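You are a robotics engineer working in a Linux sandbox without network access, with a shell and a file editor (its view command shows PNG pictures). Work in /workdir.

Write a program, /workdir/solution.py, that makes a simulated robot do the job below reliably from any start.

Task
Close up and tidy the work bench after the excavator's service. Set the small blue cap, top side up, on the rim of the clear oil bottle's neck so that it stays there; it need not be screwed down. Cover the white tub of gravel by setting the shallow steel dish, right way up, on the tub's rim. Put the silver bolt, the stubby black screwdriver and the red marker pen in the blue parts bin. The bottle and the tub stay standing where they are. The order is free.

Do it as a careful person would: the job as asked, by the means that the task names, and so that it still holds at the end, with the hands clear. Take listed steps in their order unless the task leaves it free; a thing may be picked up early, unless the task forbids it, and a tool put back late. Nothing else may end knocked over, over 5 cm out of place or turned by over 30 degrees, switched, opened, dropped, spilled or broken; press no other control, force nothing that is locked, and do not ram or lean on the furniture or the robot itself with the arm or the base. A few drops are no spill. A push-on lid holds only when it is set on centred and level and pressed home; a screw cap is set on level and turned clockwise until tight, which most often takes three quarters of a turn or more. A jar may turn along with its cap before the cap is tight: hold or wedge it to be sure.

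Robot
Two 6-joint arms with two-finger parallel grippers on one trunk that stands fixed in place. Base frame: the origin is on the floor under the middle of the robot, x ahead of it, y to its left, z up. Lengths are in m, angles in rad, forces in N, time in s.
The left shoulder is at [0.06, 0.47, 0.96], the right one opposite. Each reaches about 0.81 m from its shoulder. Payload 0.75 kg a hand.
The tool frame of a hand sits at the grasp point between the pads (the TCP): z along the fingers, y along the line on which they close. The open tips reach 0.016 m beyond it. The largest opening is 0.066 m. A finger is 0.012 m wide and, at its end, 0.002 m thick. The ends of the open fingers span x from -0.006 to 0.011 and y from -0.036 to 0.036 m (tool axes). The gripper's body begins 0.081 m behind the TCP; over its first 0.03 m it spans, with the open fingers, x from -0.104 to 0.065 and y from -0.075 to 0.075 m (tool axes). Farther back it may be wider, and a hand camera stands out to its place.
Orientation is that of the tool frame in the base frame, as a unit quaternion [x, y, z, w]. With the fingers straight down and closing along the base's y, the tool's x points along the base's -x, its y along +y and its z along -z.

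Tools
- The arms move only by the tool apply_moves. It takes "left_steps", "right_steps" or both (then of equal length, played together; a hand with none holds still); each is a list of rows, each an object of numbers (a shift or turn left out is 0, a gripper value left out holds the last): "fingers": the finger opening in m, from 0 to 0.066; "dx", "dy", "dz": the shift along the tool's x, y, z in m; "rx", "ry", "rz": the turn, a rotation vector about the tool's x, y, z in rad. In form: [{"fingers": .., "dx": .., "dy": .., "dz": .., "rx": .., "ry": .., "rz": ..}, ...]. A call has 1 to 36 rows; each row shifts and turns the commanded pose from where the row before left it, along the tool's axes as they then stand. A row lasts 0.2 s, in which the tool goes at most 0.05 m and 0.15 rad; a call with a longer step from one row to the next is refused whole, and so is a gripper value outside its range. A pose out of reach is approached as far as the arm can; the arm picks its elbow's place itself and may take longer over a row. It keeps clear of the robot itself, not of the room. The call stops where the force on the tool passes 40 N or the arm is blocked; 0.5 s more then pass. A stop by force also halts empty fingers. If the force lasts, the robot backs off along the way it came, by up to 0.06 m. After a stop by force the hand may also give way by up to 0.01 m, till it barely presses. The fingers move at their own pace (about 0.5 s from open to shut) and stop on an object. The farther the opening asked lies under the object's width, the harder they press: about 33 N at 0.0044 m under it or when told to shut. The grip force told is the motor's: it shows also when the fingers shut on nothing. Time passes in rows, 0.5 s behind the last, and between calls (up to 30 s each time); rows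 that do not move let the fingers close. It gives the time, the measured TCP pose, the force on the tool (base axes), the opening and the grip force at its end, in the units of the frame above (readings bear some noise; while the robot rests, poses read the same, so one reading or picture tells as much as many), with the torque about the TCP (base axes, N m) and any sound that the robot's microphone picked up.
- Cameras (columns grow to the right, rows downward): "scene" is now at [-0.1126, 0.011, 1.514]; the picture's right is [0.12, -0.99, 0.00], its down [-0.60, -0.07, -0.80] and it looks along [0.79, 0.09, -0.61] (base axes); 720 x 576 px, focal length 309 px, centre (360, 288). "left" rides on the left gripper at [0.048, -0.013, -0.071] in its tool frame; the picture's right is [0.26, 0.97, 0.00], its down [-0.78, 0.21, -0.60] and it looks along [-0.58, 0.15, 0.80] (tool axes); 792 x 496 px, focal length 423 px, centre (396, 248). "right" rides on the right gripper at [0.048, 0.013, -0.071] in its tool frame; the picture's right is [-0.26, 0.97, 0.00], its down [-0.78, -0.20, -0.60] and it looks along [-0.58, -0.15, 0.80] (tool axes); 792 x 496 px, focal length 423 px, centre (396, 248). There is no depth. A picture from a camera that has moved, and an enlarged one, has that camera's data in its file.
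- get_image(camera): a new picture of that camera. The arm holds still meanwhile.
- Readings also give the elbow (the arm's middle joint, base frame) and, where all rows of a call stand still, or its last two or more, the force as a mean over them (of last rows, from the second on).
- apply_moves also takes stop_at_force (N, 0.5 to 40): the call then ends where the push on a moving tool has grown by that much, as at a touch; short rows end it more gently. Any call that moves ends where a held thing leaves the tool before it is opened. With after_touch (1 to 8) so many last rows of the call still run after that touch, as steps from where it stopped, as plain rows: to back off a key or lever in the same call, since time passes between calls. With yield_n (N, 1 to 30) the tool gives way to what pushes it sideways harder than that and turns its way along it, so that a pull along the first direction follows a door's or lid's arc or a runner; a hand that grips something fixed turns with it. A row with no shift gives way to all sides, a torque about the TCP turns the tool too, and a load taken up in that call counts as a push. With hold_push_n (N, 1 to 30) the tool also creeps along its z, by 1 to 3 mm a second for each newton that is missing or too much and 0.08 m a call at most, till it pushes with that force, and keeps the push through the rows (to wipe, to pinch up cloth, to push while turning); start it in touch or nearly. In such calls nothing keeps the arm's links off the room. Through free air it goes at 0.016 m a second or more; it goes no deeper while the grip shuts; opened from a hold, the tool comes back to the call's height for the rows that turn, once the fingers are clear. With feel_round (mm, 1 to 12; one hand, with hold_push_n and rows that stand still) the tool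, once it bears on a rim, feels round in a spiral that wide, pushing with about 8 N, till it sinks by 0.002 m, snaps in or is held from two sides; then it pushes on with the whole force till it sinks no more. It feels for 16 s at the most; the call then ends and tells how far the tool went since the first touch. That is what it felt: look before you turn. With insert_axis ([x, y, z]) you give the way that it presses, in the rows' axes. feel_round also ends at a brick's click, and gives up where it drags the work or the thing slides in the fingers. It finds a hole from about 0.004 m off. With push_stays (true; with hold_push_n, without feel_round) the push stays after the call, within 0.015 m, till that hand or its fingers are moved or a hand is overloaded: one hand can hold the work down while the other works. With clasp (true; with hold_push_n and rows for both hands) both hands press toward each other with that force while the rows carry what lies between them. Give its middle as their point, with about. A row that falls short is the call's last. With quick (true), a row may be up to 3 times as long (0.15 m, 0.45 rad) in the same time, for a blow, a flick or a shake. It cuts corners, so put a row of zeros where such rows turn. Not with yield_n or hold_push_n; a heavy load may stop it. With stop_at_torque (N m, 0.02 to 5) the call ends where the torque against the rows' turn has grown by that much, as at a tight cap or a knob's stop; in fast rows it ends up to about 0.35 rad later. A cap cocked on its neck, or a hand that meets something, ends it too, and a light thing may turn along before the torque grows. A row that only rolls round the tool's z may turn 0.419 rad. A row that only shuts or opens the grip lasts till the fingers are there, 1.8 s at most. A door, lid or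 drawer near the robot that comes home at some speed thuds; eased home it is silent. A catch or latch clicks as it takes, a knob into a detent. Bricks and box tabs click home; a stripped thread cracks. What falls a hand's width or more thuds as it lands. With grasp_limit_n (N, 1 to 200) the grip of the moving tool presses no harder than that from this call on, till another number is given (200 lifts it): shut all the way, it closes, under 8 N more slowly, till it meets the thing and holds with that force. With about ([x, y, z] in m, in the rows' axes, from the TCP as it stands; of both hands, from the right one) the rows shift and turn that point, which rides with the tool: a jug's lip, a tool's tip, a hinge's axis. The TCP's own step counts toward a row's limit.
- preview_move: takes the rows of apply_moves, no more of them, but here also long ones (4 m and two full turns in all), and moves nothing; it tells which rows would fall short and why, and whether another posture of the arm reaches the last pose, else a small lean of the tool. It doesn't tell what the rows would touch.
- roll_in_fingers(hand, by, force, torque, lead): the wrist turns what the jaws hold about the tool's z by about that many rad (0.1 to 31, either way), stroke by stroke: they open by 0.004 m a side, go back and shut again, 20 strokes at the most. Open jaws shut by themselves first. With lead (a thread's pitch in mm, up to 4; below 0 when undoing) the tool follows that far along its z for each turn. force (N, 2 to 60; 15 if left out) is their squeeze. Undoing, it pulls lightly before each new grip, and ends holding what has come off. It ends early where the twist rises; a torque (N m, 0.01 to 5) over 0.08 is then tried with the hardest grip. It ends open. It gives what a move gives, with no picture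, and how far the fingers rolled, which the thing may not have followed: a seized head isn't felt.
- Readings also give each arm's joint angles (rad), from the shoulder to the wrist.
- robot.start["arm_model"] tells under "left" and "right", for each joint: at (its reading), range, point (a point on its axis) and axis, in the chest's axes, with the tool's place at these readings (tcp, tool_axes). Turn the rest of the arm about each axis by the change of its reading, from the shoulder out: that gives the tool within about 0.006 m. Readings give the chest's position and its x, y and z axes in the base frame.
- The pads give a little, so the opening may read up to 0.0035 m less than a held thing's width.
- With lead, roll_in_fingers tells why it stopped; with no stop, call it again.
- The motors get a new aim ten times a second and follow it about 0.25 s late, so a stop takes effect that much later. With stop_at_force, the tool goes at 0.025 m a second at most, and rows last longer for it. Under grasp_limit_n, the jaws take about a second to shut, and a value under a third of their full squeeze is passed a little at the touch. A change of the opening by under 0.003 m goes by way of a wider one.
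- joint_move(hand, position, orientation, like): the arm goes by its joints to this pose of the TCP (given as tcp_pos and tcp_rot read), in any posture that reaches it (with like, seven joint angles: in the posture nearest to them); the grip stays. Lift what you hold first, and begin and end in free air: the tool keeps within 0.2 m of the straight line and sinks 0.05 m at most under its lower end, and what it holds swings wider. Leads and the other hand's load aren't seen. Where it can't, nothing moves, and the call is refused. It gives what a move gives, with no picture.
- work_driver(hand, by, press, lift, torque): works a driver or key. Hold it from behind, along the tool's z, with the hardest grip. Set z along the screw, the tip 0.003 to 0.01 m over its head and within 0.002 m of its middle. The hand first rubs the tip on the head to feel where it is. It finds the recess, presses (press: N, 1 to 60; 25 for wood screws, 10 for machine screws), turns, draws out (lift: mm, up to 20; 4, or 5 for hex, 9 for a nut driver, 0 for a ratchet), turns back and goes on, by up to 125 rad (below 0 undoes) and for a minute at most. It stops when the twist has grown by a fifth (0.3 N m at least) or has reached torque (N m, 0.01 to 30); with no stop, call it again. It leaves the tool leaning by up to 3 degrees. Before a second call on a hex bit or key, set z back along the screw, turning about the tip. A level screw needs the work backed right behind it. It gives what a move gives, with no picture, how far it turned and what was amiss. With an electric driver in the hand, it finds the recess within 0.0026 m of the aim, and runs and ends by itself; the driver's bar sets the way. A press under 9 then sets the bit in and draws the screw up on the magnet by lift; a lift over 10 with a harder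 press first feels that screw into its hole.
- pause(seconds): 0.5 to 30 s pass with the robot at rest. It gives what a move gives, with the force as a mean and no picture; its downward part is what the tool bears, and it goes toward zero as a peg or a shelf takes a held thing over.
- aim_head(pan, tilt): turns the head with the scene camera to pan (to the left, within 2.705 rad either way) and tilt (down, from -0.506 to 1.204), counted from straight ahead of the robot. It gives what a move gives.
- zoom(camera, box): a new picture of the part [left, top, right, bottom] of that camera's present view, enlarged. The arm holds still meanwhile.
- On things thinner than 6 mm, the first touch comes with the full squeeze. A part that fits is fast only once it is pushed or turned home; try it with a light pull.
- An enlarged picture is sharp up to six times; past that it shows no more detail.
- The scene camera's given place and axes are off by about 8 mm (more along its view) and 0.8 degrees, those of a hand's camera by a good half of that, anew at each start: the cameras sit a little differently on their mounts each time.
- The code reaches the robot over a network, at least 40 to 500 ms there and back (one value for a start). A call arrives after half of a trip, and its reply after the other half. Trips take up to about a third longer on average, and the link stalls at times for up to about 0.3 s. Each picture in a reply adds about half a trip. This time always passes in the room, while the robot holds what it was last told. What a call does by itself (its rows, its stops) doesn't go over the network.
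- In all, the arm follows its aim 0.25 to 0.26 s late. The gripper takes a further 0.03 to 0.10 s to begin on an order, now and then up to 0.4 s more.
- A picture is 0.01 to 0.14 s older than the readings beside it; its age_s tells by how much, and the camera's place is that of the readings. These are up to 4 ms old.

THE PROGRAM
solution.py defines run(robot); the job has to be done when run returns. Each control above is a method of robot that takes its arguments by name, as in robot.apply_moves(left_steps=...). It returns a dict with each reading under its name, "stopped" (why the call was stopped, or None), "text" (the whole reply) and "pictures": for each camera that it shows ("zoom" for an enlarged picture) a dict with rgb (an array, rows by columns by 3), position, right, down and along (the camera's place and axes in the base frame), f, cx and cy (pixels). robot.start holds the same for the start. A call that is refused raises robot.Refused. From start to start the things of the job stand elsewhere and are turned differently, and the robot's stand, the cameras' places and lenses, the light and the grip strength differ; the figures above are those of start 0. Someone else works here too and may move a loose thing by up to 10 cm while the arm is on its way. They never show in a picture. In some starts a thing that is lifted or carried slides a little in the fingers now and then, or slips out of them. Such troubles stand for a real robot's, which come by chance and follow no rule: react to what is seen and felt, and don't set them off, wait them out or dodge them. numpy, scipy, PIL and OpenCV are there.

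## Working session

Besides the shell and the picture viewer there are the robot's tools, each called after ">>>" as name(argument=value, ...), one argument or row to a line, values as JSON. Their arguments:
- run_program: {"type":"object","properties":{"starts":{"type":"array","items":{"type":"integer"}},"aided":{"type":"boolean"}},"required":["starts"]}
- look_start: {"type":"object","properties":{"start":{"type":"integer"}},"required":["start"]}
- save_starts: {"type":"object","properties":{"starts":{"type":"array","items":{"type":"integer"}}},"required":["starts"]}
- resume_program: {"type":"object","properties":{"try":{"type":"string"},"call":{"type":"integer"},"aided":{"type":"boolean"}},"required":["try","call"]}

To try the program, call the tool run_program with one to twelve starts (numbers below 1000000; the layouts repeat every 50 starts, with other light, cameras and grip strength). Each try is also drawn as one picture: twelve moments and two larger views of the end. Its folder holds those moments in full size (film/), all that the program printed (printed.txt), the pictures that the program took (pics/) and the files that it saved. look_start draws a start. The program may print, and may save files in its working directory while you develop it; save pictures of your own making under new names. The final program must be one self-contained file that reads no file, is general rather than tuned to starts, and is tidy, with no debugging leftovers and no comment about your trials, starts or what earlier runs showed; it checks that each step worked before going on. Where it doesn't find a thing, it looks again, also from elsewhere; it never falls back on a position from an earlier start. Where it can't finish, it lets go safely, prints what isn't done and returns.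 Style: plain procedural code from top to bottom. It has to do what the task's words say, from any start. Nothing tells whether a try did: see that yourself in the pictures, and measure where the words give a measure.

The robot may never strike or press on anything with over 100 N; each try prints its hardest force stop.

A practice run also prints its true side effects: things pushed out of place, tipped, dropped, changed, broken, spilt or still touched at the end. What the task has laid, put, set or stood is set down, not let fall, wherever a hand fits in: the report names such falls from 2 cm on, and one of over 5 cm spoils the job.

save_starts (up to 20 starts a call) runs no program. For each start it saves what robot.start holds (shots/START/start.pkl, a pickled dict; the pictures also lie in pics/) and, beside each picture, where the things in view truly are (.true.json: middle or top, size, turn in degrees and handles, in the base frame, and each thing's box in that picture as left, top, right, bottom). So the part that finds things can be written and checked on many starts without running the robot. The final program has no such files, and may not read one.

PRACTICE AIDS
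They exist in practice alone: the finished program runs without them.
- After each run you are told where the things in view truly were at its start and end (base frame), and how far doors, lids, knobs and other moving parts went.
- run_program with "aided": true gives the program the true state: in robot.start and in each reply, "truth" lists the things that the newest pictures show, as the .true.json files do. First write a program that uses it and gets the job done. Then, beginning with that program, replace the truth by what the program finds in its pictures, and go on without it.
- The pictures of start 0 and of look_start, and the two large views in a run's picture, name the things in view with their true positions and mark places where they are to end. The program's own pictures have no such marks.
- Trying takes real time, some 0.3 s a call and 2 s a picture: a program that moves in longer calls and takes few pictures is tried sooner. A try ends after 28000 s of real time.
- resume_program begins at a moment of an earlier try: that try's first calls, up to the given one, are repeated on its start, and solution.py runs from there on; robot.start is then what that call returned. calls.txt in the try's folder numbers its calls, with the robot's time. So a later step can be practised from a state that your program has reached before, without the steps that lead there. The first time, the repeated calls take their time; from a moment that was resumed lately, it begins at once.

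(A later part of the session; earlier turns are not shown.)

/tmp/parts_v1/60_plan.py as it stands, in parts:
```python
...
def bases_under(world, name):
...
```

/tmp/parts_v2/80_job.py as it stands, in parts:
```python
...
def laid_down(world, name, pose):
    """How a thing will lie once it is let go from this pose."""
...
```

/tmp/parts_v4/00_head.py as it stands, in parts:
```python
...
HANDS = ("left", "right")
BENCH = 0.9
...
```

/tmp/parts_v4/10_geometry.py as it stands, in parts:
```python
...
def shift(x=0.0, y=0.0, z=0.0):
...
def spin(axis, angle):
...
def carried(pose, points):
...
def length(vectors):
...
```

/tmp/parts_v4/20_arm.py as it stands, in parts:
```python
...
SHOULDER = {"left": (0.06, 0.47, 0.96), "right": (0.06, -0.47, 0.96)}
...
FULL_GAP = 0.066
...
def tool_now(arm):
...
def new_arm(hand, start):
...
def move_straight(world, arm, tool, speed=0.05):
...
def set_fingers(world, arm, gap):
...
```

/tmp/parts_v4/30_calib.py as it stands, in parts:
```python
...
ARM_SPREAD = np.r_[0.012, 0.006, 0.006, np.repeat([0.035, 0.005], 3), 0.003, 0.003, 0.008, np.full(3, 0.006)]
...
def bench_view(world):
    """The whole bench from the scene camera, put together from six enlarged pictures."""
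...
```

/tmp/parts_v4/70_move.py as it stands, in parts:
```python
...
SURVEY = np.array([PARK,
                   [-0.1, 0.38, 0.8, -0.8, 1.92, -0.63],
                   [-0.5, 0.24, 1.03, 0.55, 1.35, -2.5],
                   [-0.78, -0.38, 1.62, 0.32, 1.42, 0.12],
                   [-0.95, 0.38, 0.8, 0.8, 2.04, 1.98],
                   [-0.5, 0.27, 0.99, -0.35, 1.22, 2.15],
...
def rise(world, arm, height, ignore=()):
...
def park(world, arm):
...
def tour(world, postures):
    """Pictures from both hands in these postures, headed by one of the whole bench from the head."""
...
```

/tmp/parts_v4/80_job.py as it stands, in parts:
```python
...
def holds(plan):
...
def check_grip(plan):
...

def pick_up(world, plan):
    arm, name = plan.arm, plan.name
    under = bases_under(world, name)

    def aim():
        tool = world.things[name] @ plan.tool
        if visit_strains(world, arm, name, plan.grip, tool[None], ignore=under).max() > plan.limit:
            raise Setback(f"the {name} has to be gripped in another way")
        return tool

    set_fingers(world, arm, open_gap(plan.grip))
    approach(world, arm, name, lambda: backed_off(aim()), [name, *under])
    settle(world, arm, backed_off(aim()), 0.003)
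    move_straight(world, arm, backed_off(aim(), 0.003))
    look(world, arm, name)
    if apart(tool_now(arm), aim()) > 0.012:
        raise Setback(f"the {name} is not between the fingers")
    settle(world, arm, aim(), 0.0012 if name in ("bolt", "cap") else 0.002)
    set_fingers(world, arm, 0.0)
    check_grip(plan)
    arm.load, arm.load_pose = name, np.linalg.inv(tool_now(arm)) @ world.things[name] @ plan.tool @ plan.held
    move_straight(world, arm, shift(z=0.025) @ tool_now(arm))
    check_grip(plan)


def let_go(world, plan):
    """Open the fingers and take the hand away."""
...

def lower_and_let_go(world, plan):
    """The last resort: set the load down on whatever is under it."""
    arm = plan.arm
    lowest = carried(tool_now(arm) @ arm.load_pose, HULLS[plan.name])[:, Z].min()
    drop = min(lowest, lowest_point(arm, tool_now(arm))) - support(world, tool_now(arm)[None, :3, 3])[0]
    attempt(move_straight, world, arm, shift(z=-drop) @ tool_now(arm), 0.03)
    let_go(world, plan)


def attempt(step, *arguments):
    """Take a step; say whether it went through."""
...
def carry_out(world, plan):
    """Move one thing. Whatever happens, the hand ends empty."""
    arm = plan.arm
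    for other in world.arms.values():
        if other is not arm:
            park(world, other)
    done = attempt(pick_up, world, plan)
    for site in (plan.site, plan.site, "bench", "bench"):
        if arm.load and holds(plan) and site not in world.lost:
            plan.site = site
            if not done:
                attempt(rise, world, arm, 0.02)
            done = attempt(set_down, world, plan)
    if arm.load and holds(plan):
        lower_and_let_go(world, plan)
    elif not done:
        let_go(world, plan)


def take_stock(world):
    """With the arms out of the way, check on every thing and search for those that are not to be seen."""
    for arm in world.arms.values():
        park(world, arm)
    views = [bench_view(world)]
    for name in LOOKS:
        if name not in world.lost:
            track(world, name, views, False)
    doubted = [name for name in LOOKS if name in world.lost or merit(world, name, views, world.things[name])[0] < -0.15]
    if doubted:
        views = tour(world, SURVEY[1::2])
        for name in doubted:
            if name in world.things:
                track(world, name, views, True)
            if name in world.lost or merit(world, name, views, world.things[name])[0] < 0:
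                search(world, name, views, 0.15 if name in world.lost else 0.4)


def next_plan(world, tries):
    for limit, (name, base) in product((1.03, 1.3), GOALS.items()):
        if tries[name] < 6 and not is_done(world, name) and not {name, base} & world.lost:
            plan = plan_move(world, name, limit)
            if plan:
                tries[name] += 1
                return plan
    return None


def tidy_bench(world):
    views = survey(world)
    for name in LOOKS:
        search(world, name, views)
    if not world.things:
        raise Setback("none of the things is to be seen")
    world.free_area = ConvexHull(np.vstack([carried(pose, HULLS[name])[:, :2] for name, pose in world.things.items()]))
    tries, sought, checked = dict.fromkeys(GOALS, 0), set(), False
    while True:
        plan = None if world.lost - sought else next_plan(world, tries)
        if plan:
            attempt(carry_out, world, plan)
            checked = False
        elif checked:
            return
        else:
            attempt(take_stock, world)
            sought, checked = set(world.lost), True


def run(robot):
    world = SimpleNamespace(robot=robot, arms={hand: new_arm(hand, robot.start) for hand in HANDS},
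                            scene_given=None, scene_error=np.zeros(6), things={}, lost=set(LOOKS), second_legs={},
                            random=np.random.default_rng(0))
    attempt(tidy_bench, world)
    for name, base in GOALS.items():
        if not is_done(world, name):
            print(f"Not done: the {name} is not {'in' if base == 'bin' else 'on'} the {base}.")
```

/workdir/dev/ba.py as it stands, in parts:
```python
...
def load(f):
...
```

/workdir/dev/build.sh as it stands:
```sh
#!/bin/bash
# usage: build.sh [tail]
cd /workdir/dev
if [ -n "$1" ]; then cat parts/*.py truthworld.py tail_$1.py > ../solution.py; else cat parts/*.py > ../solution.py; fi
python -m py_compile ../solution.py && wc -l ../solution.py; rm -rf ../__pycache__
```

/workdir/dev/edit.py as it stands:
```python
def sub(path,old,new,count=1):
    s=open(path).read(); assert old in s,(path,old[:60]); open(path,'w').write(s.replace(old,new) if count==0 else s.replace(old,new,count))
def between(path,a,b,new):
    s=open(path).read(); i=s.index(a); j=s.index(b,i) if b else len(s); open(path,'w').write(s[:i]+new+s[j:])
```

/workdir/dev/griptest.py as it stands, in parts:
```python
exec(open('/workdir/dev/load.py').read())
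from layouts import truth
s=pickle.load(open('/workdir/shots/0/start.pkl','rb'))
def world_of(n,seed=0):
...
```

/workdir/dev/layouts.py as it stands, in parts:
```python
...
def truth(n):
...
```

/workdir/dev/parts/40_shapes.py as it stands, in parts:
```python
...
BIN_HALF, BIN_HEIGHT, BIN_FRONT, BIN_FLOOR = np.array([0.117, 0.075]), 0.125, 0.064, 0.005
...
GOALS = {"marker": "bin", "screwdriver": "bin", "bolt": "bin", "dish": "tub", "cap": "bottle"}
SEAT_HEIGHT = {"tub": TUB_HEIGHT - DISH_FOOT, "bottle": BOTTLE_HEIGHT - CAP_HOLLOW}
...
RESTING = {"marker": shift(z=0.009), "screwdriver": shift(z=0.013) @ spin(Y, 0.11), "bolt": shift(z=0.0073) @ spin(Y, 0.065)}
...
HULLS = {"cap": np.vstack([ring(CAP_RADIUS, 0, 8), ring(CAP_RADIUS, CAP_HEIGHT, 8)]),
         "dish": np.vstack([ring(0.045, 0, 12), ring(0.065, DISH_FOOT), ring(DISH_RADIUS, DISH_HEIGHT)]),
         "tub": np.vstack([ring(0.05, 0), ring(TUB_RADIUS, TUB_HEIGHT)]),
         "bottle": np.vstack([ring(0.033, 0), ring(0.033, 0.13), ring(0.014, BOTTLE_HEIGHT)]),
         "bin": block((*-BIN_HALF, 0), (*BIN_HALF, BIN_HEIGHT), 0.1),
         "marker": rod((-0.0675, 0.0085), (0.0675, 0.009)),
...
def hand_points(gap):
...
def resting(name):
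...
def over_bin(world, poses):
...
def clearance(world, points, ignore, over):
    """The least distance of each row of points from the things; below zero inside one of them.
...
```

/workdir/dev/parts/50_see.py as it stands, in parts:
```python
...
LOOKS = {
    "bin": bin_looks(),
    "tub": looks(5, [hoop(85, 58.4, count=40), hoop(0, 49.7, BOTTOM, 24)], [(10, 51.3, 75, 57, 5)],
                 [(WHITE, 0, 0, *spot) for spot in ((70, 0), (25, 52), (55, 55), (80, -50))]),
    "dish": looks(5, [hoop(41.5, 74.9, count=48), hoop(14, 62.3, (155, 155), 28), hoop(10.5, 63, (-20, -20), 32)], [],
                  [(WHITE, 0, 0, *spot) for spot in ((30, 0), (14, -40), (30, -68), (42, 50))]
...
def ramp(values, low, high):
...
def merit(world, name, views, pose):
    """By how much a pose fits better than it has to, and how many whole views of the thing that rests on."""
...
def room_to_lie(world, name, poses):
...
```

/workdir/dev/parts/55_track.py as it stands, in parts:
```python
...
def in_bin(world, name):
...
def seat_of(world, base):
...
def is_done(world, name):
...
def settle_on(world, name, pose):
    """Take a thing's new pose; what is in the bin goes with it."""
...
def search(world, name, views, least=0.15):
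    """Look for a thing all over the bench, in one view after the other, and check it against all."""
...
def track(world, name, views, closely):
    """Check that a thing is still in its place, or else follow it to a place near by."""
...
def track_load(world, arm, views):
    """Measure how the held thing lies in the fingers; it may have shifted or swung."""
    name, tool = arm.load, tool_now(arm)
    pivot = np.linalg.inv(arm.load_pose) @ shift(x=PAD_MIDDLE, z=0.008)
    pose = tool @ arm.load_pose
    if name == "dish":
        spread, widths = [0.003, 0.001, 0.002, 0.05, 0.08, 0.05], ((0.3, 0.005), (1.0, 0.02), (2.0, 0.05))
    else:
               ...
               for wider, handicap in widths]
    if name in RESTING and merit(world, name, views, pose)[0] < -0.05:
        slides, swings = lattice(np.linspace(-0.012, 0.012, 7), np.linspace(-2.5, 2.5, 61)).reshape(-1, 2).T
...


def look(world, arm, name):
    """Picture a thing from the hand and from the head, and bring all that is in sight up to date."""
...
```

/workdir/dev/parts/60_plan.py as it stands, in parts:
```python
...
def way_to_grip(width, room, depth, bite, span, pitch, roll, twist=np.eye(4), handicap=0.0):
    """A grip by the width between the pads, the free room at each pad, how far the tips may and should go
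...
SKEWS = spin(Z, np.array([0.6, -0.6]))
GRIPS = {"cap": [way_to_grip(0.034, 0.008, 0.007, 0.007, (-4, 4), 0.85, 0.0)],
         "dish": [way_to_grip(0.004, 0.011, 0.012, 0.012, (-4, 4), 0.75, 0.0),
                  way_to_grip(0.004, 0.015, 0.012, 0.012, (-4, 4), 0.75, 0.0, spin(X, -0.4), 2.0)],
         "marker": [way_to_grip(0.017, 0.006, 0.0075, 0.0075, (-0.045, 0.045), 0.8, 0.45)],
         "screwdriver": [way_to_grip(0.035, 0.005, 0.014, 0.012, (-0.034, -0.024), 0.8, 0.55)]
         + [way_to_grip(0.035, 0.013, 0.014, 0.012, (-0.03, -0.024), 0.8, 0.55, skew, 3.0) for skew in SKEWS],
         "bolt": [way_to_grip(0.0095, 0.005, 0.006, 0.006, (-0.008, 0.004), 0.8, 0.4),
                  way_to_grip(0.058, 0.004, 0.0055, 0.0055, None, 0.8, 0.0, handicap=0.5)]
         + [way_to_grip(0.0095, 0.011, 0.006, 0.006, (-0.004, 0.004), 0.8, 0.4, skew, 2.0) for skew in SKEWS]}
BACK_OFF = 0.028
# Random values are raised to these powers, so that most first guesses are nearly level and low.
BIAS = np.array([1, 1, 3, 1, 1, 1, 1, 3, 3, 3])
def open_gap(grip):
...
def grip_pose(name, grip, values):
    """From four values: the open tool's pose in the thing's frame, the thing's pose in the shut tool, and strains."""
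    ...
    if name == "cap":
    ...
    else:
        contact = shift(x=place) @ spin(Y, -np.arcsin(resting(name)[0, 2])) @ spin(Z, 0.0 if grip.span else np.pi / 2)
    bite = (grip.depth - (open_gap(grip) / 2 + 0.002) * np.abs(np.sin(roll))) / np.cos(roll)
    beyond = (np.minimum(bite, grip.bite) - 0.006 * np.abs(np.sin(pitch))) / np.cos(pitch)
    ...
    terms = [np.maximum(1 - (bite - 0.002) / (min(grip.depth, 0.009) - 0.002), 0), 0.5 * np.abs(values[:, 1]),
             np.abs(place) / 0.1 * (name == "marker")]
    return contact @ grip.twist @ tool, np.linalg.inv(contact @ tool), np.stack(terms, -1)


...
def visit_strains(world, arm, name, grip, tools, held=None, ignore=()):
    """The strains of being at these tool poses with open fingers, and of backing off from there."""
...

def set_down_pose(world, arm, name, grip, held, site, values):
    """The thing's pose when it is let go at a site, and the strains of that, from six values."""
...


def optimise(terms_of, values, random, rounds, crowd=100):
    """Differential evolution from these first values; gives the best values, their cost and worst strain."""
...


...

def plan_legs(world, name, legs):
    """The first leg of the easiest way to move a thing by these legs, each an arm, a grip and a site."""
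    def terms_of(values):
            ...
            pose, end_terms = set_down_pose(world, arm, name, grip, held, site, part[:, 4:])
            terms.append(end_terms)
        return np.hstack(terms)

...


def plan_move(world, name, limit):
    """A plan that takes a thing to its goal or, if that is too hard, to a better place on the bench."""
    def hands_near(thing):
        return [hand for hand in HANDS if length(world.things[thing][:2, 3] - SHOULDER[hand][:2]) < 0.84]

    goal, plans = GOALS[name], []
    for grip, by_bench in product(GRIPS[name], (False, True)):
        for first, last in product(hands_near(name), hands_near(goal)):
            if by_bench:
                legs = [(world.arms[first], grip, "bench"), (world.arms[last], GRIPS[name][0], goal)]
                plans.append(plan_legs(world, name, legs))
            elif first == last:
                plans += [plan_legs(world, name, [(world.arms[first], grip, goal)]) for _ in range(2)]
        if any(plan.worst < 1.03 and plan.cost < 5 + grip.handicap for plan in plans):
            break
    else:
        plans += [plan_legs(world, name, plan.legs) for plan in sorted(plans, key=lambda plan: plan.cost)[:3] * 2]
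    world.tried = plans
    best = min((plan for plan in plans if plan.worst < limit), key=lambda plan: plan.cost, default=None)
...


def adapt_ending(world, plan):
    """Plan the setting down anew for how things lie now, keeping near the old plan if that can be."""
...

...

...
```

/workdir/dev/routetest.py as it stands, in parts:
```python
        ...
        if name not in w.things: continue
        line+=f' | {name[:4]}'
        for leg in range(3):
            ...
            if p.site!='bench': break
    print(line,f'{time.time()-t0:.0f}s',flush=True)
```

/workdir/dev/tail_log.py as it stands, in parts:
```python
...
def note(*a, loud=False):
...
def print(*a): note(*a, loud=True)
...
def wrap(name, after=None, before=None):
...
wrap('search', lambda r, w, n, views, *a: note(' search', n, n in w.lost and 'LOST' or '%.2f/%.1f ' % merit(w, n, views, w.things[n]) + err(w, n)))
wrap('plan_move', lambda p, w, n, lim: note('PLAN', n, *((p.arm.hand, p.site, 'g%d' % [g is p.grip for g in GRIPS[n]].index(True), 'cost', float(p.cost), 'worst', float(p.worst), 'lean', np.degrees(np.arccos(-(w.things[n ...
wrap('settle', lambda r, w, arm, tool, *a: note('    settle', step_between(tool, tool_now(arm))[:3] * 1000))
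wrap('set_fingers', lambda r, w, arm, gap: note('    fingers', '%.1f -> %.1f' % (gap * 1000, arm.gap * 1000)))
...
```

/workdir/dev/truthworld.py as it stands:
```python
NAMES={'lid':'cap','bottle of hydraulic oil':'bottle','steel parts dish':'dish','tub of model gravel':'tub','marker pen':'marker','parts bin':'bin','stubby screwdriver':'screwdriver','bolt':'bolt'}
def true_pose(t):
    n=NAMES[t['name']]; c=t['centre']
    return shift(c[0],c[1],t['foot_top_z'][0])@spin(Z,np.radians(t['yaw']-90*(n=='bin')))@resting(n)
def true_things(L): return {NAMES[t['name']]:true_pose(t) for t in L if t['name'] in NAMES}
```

```bash
cd /workdir/dev; python - <<'E'
from edit import *
sub('parts/55_track.py','''    if name in RESTING and merit(''','''    if name in ("marker", "bolt") and merit(''',1)
P='parts/60_plan.py'
sub(P,'''         "bolt": [way_to_grip(0.0095, 0.005, 0.006, 0.006, (-0.008, 0.004), 0.8, 0.4),
''','''         "bolt": [way_to_grip(0.0095, 0.005, 0.006, 0.006, (-0.008, 0.004), 0.8, 0.4),
                  way_to_grip(0.016, 0.005, 0.0075, 0.0075, (-0.026, -0.024), 0.8, 0.4, handicap=1.0),
''',1)
sub(P,'''0.8, 0.4, skew, 2.0) for skew in SKEWS]}
BACK_OFF = 0.028
''','''0.8, 0.4, skew, 2.0) for skew in SKEWS],
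         "bin": [way_to_grip(0.003, 0.011, 0.009, 0.009, (-0.1, 0.1), 0.6, 0.1)]}
BACK_OFF = 0.028
BIN_DRAW = 0.036
''',1)
sub(P,'''    else:
        contact = shift(x=place) @''','''    elif name == "bin":
        contact = spin(Z, np.pi * (place > 0)) @ shift(np.abs(place) - 0.05, BIN_HALF[Y] - 0.002, BIN_HEIGHT - 0.006)
    else:
        contact = shift(x=place) @''',1)
sub(P,'''np.abs(place) / 0.1 * (name == "marker")]''','''np.abs(place) / 0.07 * (name == "marker")]''',1)
between(P,'def set_down_pose(','def optimise(','''def tipped_onto(name, grip, held, pose, floor, values):
    """A pose tipped and rolled by two values and brought down until the thing or a finger touches the floor."""
    pose = pose @ spin(Y, 0.6 * values[:, 0]) @ spin(X, 0.9 * values[:, 1])
    points = carried(pose, HULLS[name]), carried(pose @ np.linalg.inv(held), hand_points(open_gap(grip)))
    return shift(z=floor - np.hstack(points)[..., Z].min(-1)) @ pose


def fall_strains(world, name, pose):
    fall = np.maximum(pose[:, 2, 3] - laid_down(world, name, pose)[:, 2, 3], 0)
    return [np.sqrt(fall / 0.038)] * 5 + [ramp(fall, 0.011, 0.019)] * 2 + [np.maximum(fall / 0.02 - 0.9, 0)]


def set_down_pose(world, arm, name, grip, held, site, values):
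    """The thing's pose when it is let go at a site, and the strains of that, from six values."""
    turned = spin(Z, 1.2 * np.pi * values[:, 0])
    if site in SEAT_HEIGHT:
        pose, terms = seat_of(world, site) @ turned, []
    elif site == "bench":
        area = world.free_area
        places = (area.min_bound + area.max_bound + values[:, 1:3] * (area.max_bound - area.min_bound)) / 2
        pose = shift(*places.T, BENCH) @ turned @ resting(name)
        outside = carried(pose, HULLS[name])[..., :2] @ area.equations[:, :2].T + area.equations[:, 2]
        terms = [np.maximum(1 + outside.max((1, 2)) / 0.01, 0), 2.0 * over_bin(world, pose)]
        if name in RESTING:
            pose = tipped_onto(name, grip, held, pose, BENCH, values[:, 3:5] * [1, 0.3])
            terms += fall_strains(world, name, pose)
    else:
        pose = world.things["bin"] @ shift(*(values[:, 1:3] * (BIN_HALF - 0.02)).T) @ turned
        floor = BENCH + BIN_FLOOR + 0.002 + 0.04 * np.abs(values[:, 5])
        pose = tipped_onto(name, grip, held, pose, floor, values[:, 3:5])
        room = room_to_lie(world, name, laid_down(world, name, pose))
        terms = fall_strains(world, name, pose) + [ramp(-room, -0.008, 0.004)] * 4
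    ignore = [site] if site in SEAT_HEIGHT else []
    return pose, np.column_stack([visit_strains(world, arm, name, grip, pose @ np.linalg.inv(held), held, ignore), *terms])


''')
sub(P,'''            terms.append(end_terms)
''','''            pose, terms = laid_down(world, name, pose), terms + [end_terms]
''',1)
sub(P,'''def adapt_ending(''','''def plan_draw(world, name, limit):
    """A plan that draws the bin a little toward the nearer arm, if this thing can then be put in it."""
    start, grip = world.things["bin"], GRIPS["bin"][0]
    arm = world.arms[min(HANDS, key=lambda hand: length(start[:3, 3] - SHOULDER[hand]))]
    toward = SHOULDER[arm.hand] - start[:3, 3]
    headings = np.arctan2(toward[Y], toward[X]) + np.array([0, 0.4, -0.4, 0.8, -0.8])
    draws = shift(BIN_DRAW * np.cos(headings), BIN_DRAW * np.sin(headings))
    around = [other for other in world.things if other != "bin" and not in_bin(world, other)]
    points = np.vstack([carried(world.things[other], HULLS[other]) for other in around])
    others = [other for other in world.things if other != "bin"]
    free = clearance(world, carried(np.linalg.inv(draws), points), others, np.zeros(len(draws), bool)) > 0.008
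    if not free.any():
        return None
    draw = draws[free][0]
    imagined = SimpleNamespace(**{**vars(world), "things": dict(world.things), "second_legs": {}})
    settle_on(imagined, "bin", draw @ start)

    def terms_of(values):
        tool, _, terms = grip_pose("bin", grip, values)
        return np.hstack([terms] + [visit_strains(world, arm, "bin", grip, pose @ tool) for pose in (start, draw @ start)])

    values, _, worst = optimise(terms_of, world.random.uniform(-1, 1, (500, 4)), world.random, 30)
    if worst > limit or not plan_move(imagined, name, limit):
        return None
    return SimpleNamespace(name="bin", arm=arm, grip=grip, tool=grip_pose("bin", grip, values)[0][0], draw=draw,
                           limit=limit + 0.12)


def adapt_ending(''',1)
J='parts/80_job.py'
sub(J,'''def pick_up(world, plan):
''','''def take_hold(world, plan):
''',1)
sub(J,'''    set_fingers(world, arm, 0.0)
    check_grip(plan)
''','''    set_fingers(world, arm, 0.0)


def pick_up(world, plan):
    arm, name = plan.arm, plan.name
    take_hold(world, plan)
    check_grip(plan)
''',1)
sub(J,'''def lower_and_let_go(''','''def draw_bin(world, plan):
    """Pull the bin along the bench by its rim."""
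    arm = plan.arm
    take_hold(world, plan)
    world.bin_drawn = True
    move_straight(world, arm, plan.draw @ tool_now(arm), 0.03)
    settle_on(world, "bin", plan.draw @ world.things["bin"])
    let_go(world, plan)
    rise(world, arm, 0.04, ["bin"])
    look(world, arm, "bin")


def lower_and_let_go(''',1)
sub(J,'''    done = attempt(pick_up, world, plan)
    for site in (plan.site, plan.site, "bench", "bench"):
        if arm.load and holds(plan) and site not in world.lost:
            plan.site = site
            if not done:
                attempt(rise, world, arm, 0.02)
            done = attempt(set_down, world, plan)
''','''    done = attempt(draw_bin if plan.name == "bin" else pick_up, world, plan)
    for site in (plan.site, plan.site, "bench", "bench"):
        if arm.load and holds(plan) and site not in world.lost:
            plan.site = site
            if not done:
                attempt(rise, world, arm, 0.02)
            done = attempt(set_down, world, plan)
''',1)
sub(P,'''    return SimpleNamespace(name="bin", arm=arm, grip=grip, tool=grip_pose("bin", grip, values)[0][0], draw=draw,
                           limit=limit + 0.12)''','''    tool = grip_pose("bin", grip, values)[0][0]
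    return SimpleNamespace(name="bin", arm=arm, grip=grip, site="bench", tool=tool, draw=draw, limit=limit + 0.12)''',1)
between(J,'def take_stock(','def tidy_bench(','''def take_stock(world):
    """With the arms out of the way, check on every thing and search for those that are not to be seen."""
    for arm in world.arms.values():
        park(world, arm)
        set_fingers(world, arm, FULL_GAP)
    views = [bench_view(world)]
    for name in LOOKS:
        if name not in world.lost:
            track(world, name, views, False)
    doubted = [name for name in LOOKS if name in world.lost or merit(world, name, views, world.things[name])[0] < -0.15]
    for postures in (SURVEY[1::2], SURVEY[::2]):
        if doubted:
            views = tour(world, postures) + views[1:]
        for name in doubted:
            if name in world.things:
                track(world, name, views, True)
            if name in world.lost or merit(world, name, views, world.things[name])[0] < 0:
                search(world, name, views, 0.15 if name in world.lost else 0.4)
        doubted = [name for name in doubted if name in world.lost]
    for name, view in product(doubted, views):
        if name in world.lost:
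            search(world, name, [view], 0.12)


def next_plan(world, tries):
    for limit, (name, base) in product((1.03, 1.3), GOALS.items()):
        if tries[name] < 6 and not is_done(world, name) and not {name, base} & world.lost:
            plan = plan_move(world, name, limit)
            if not plan and base == "bin" and not world.bin_drawn and tries[base] < 3:
                plan = plan_draw(world, name, limit)
            if plan:
                tries[plan.name] += 1
                return plan
    return None


''')
sub(J,'dict.fromkeys(GOALS, 0)','dict.fromkeys(LOOKS, 0)',1)
sub(J,'''                            random=np.random.default_rng(0))''','''                            bin_drawn=False, random=np.random.default_rng(0))''',1)
sub('tail_log.py','''wrap('settle',''','''wrap('plan_draw', lambda p, w, n, lim: note('DRAW for', n, p and (p.arm.hand, p.draw[:2, 3] * 1000)))
wrap('settle',''',1)
sub('tail_log.py','[(round(q.cost, 1), round(q.worst, 2), int(q.terms.argmax())) for q in w.tried]','sorted((round(float(q.worst), 2), round(float(q.cost), 1), int(q.terms.argmax())) for q in w.tried)[:4]',1)
E
./build.sh log
cat > plantest.py <<'E'
exec(open('/workdir/dev/load.py').read())
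from layouts import truth
s=pickle.load(open('/workdir/shots/0/start.pkl','rb'))
np.set_printoptions(precision=1)
for n in eval(sys.argv[1]):
    w=SimpleNamespace(things=true_things(truth(n).values()),random=np.random.default_rng(n),arms={h:new_arm(h,s) for h in HANDS},second_legs={},bin_drawn=False); t0=time.time(); line=f'{n:2d}'
    w.lost=set(LOOKS)-set(w.things)
    if len(sys.argv)>2:
        for a in w.arms.values(): a.error=np.r_[w.random.normal(size=9)*ARM_SPREAD[:9],np.zeros(6)]
    w.free_area=ConvexHull(np.vstack([carried(p,HULLS[k])[:,:2] for k,p in w.things.items()]))
    tries=dict.fromkeys(LOOKS,0)
    while (p:=next_plan(w,tries)):
        name=p.name; line+=f' | {name[:4]}'
        if name=='bin':
            settle_on(w,'bin',p.draw@w.things['bin']); w.bin_drawn=True; line+=f' DRAW{(p.draw[:2,3]*1000).round()}'; continue
        e=set_down_pose(w,p.arm,name,p.grip,p.held,p.site,p.ending)[0]
        line+=f' {p.arm.hand[0]}{p.cost:.1f}'+('g%d'%[g is p.grip for g in GRIPS[name]].index(True)).replace('g0','')+('>' if p.site=='bench' else '')+(f' W{p.worst:.2f}' if p.worst>1.03 else '')
        if p.site not in SEAT_HEIGHT:
            f=laid_down(w,name,e); line+=f' f{(e-f)[0,2,3]*1000:.0f}'+'S'*int(room_to_lie(w,name,f)[0]<0); e=f
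        w.things[name]=e[0]
    print(line,'LEFT'*any(not is_done(w,k) for k in GOALS),f'{time.time()-t0:.0f}s',flush=True)
E
(python plantest.py '[2,33,36,6,23,16]' > /tmp/plan_b0.txt 2>&1 &) ; timeout 570 python plantest.py '[19,38,28,9,27,32]' > /tmp/plan_b1.txt 2>&1; cat /tmp/plan_b0.txt /tmp/plan_b1.txt
```

```text
1614 ../solution.py
19 | mark l2.3 f4 | scre l2.2 f7 | bin DRAW[-33.  13.] | bolt l2.8 f4 | dish l0.7 | cap r0.3  187s
38 | mark l5.8 f14 | scre l2.5 f4 | bolt l8.7 f30 | dish l2.8 | cap r2.6  166s
28 | mark l3.3 f4 | scre l2.9 f6 | bolt l6.0g1 f15 | dish l3.0> f0 | dish r0.1 | cap r0.1  128s
 9 | mark l2.8 f8 | scre l1.8 f9 | bolt r3.0> f-0 | bolt l0.9 f2 | dish r0.0 | cap r0.0  70s
```

```bash
sleep 300; cat /tmp/plan_b0.txt; ps aux | grep plantest | head -3
```

```text
 2 | scre l4.7 f6 | dish r0.7 | cap r0.0 | mark l12.8> f0 | mark l10.4 f24 | bolt l14.8g1 W1.03 f27  841s
agent     7142  0.0  0.0   4320  2632 ?        S    02:14   0:00 grep plantest
```

```bash
pkill -f plantest.py; cd /workdir/dev; python - <<'E'
from edit import *
P='parts/60_plan.py'
sub(P,'0.009, 0.009, (-0.1, 0.1), 0.6, 0.1)]}','0.009, 0.009, (-0.149, 0.149), 0.8, 0.1)]}',1)
sub(P,'''        contact = spin(Z, np.pi * (place > 0)) @ shift(np.abs(place) - 0.05, BIN_HALF[Y] - 0.002, BIN_HEIGHT - 0.006)
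''','''        wall = np.round(place / 0.1)
        across = np.where(wall == 0, *BIN_HALF) - 0.002
        contact = spin(Z, (wall + 1) * np.pi / 2) @ shift(0.8 * (place - 0.1 * wall), across, BIN_HEIGHT - 0.006)
''',1)
sub(P,'''def plan_legs(''','''def easiest_grip(world, arm, name, grip, poses):
    """The tool's pose in the thing's frame that is easiest with the thing in all these poses, and its worst strain."""
    def terms_of(values):
        tool, _, terms = grip_pose(name, grip, values)
        visits = [visit_strains(world, arm, name, grip, pose @ tool, ignore=bases_under(world, name)) for pose in poses]
        return np.hstack([terms, *visits])

    values, _, worst = optimise(terms_of, world.random.uniform(-1, 1, (600, 4)), world.random, 20)
    return grip_pose(name, grip, values)[0][0], worst


def plan_legs(''',1)
between(P,'def plan_move(','    world.tried = plans','''def plan_move(world, name, limit):
    """A plan that takes a thing to its goal or, if that is too hard, to a better place on the bench."""
    goal, plans = GOALS[name], []
    finishers = [arm for arm in world.arms.values() if length(world.things[goal][:2, 3] - SHOULDER[arm.hand][:2]) < 0.84]
    for grip, by_bench in product(GRIPS[name], (False, True)):
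        starters = [arm for arm in world.arms.values()
                    if easiest_grip(world, arm, name, grip, [world.things[name]])[1] < limit + 0.05]
        for first, last in product(starters, finishers):
            if by_bench:
                plans.append(plan_legs(world, name, [(first, grip, "bench"), (last, GRIPS[name][0], goal)]))
            elif first is last:
                plans += [plan_legs(world, name, [(first, grip, goal)]) for _ in range(2)]
        if any(plan.worst < 1.03 and plan.cost < 5 + grip.handicap for plan in plans):
            break
    else:
        plans += [plan_legs(world, name, plan.legs) for plan in sorted(plans, key=lambda plan: plan.cost)[:3] * 2]
''')
between(P,'''    settle_on(imagined, "bin", draw @ start)''','''    return SimpleNamespace(name="bin"''','''    settle_on(imagined, "bin", draw @ start)
    tool, worst = easiest_grip(world, arm, "bin", grip, [start, draw @ start])
    if worst > limit or not plan_move(imagined, name, limit):
        return None
''')
E
sed -n '/^def plan_draw/,/^def adapt/p' parts/60_plan.py
(python plantest.py '[2,33,36,6,23,16]' > /tmp/plan_b0.txt 2>&1 &) ; timeout 570 python plantest.py '[2,19,38]' err > /tmp/plan_b1.txt 2>&1; cat /tmp/plan_b0.txt /tmp/plan_b1.txt
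```

```text
def plan_draw(world, name, limit):
    """A plan that draws the bin a little toward the nearer arm, if this thing can then be put in it."""
    start, grip = world.things["bin"], GRIPS["bin"][0]
    arm = world.arms[min(HANDS, key=lambda hand: length(start[:3, 3] - SHOULDER[hand]))]
    toward = SHOULDER[arm.hand] - start[:3, 3]
    headings = np.arctan2(toward[Y], toward[X]) + np.array([0, 0.4, -0.4, 0.8, -0.8])
    draws = shift(BIN_DRAW * np.cos(headings), BIN_DRAW * np.sin(headings))
    around = [other for other in world.things if other != "bin" and not in_bin(world, other)]
    points = np.vstack([carried(world.things[other], HULLS[other]) for other in around])
    others = [other for other in world.things if other != "bin"]
    free = clearance(world, carried(np.linalg.inv(draws), points), others, np.zeros(len(draws), bool)) > 0.008
    if not free.any():
        return None
    draw = draws[free][0]
    imagined = SimpleNamespace(**{**vars(world), "things": dict(world.things), "second_legs": {}})
    settle_on(imagined, "bin", draw @ start)
    tool, worst = easiest_grip(world, arm, "bin", grip, [start, draw @ start])
    if worst > limit or not plan_move(imagined, name, limit):
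        return None
    return SimpleNamespace(name="bin", arm=arm, grip=grip, site="bench", tool=tool, draw=draw, limit=limit + 0.12)


def adapt_ending(world, plan):
 2 | bin DRAW[-33.  15.] | mark l5.3 f7 | scre l2.7 f4 | bolt l6.0 f6 | dish r0.7 | cap r0.0  130s
33 | mark l4.5 f11 | scre l3.5 f12 | bolt r6.2> f2 | bolt l2.8 f6 | dish l2.6> f0 | dish r0.1 | cap r0.1  99s
36 | mark l3.9 f11 | scre l3.0 f13 | bolt l5.5g1 f15 | dish l1.3 | cap r0.1  69s
 2 | bin DRAW[-33.  15.] | mark l6.2> f-0 | mark l4.1 f4 | scre l2.7 f4 | bolt l6.7 f9 | dish r0.7 | cap r0.0  148s
19 | mark l2.3 f4 | scre l1.3 f4 | bolt l5.3g2> f-0 | bolt l0.7 f2 | dish l0.9 | cap r0.3  31s
38 | mark l5.5 f9 | scre l5.3> f1 | scre l3.0 f7 | bolt l4.8 f12 | dish l3.9> f0 | dish r0.2 | cap r5.0 W1.05  136s
```

```bash
pkill -f plantest.py; cd /workdir/dev; cat /tmp/plan_b0.txt | tail -3; ./build.sh log
```

```text
33 | mark l4.5 f11 | scre l3.5 f12 | bolt r6.2> f2 | bolt l2.8 f6 | dish l2.6> f0 | dish r0.1 | cap r0.1  99s
36 | mark l3.9 f11 | scre l3.0 f13 | bolt l5.5g1 f15 | dish l1.3 | cap r0.1  69s
 6 | mark l3.8 f14 | scre l0.7 f3 | bolt l0.7 f2 | dish l1.4 | cap r0.0  28s
1620 ../solution.py
```

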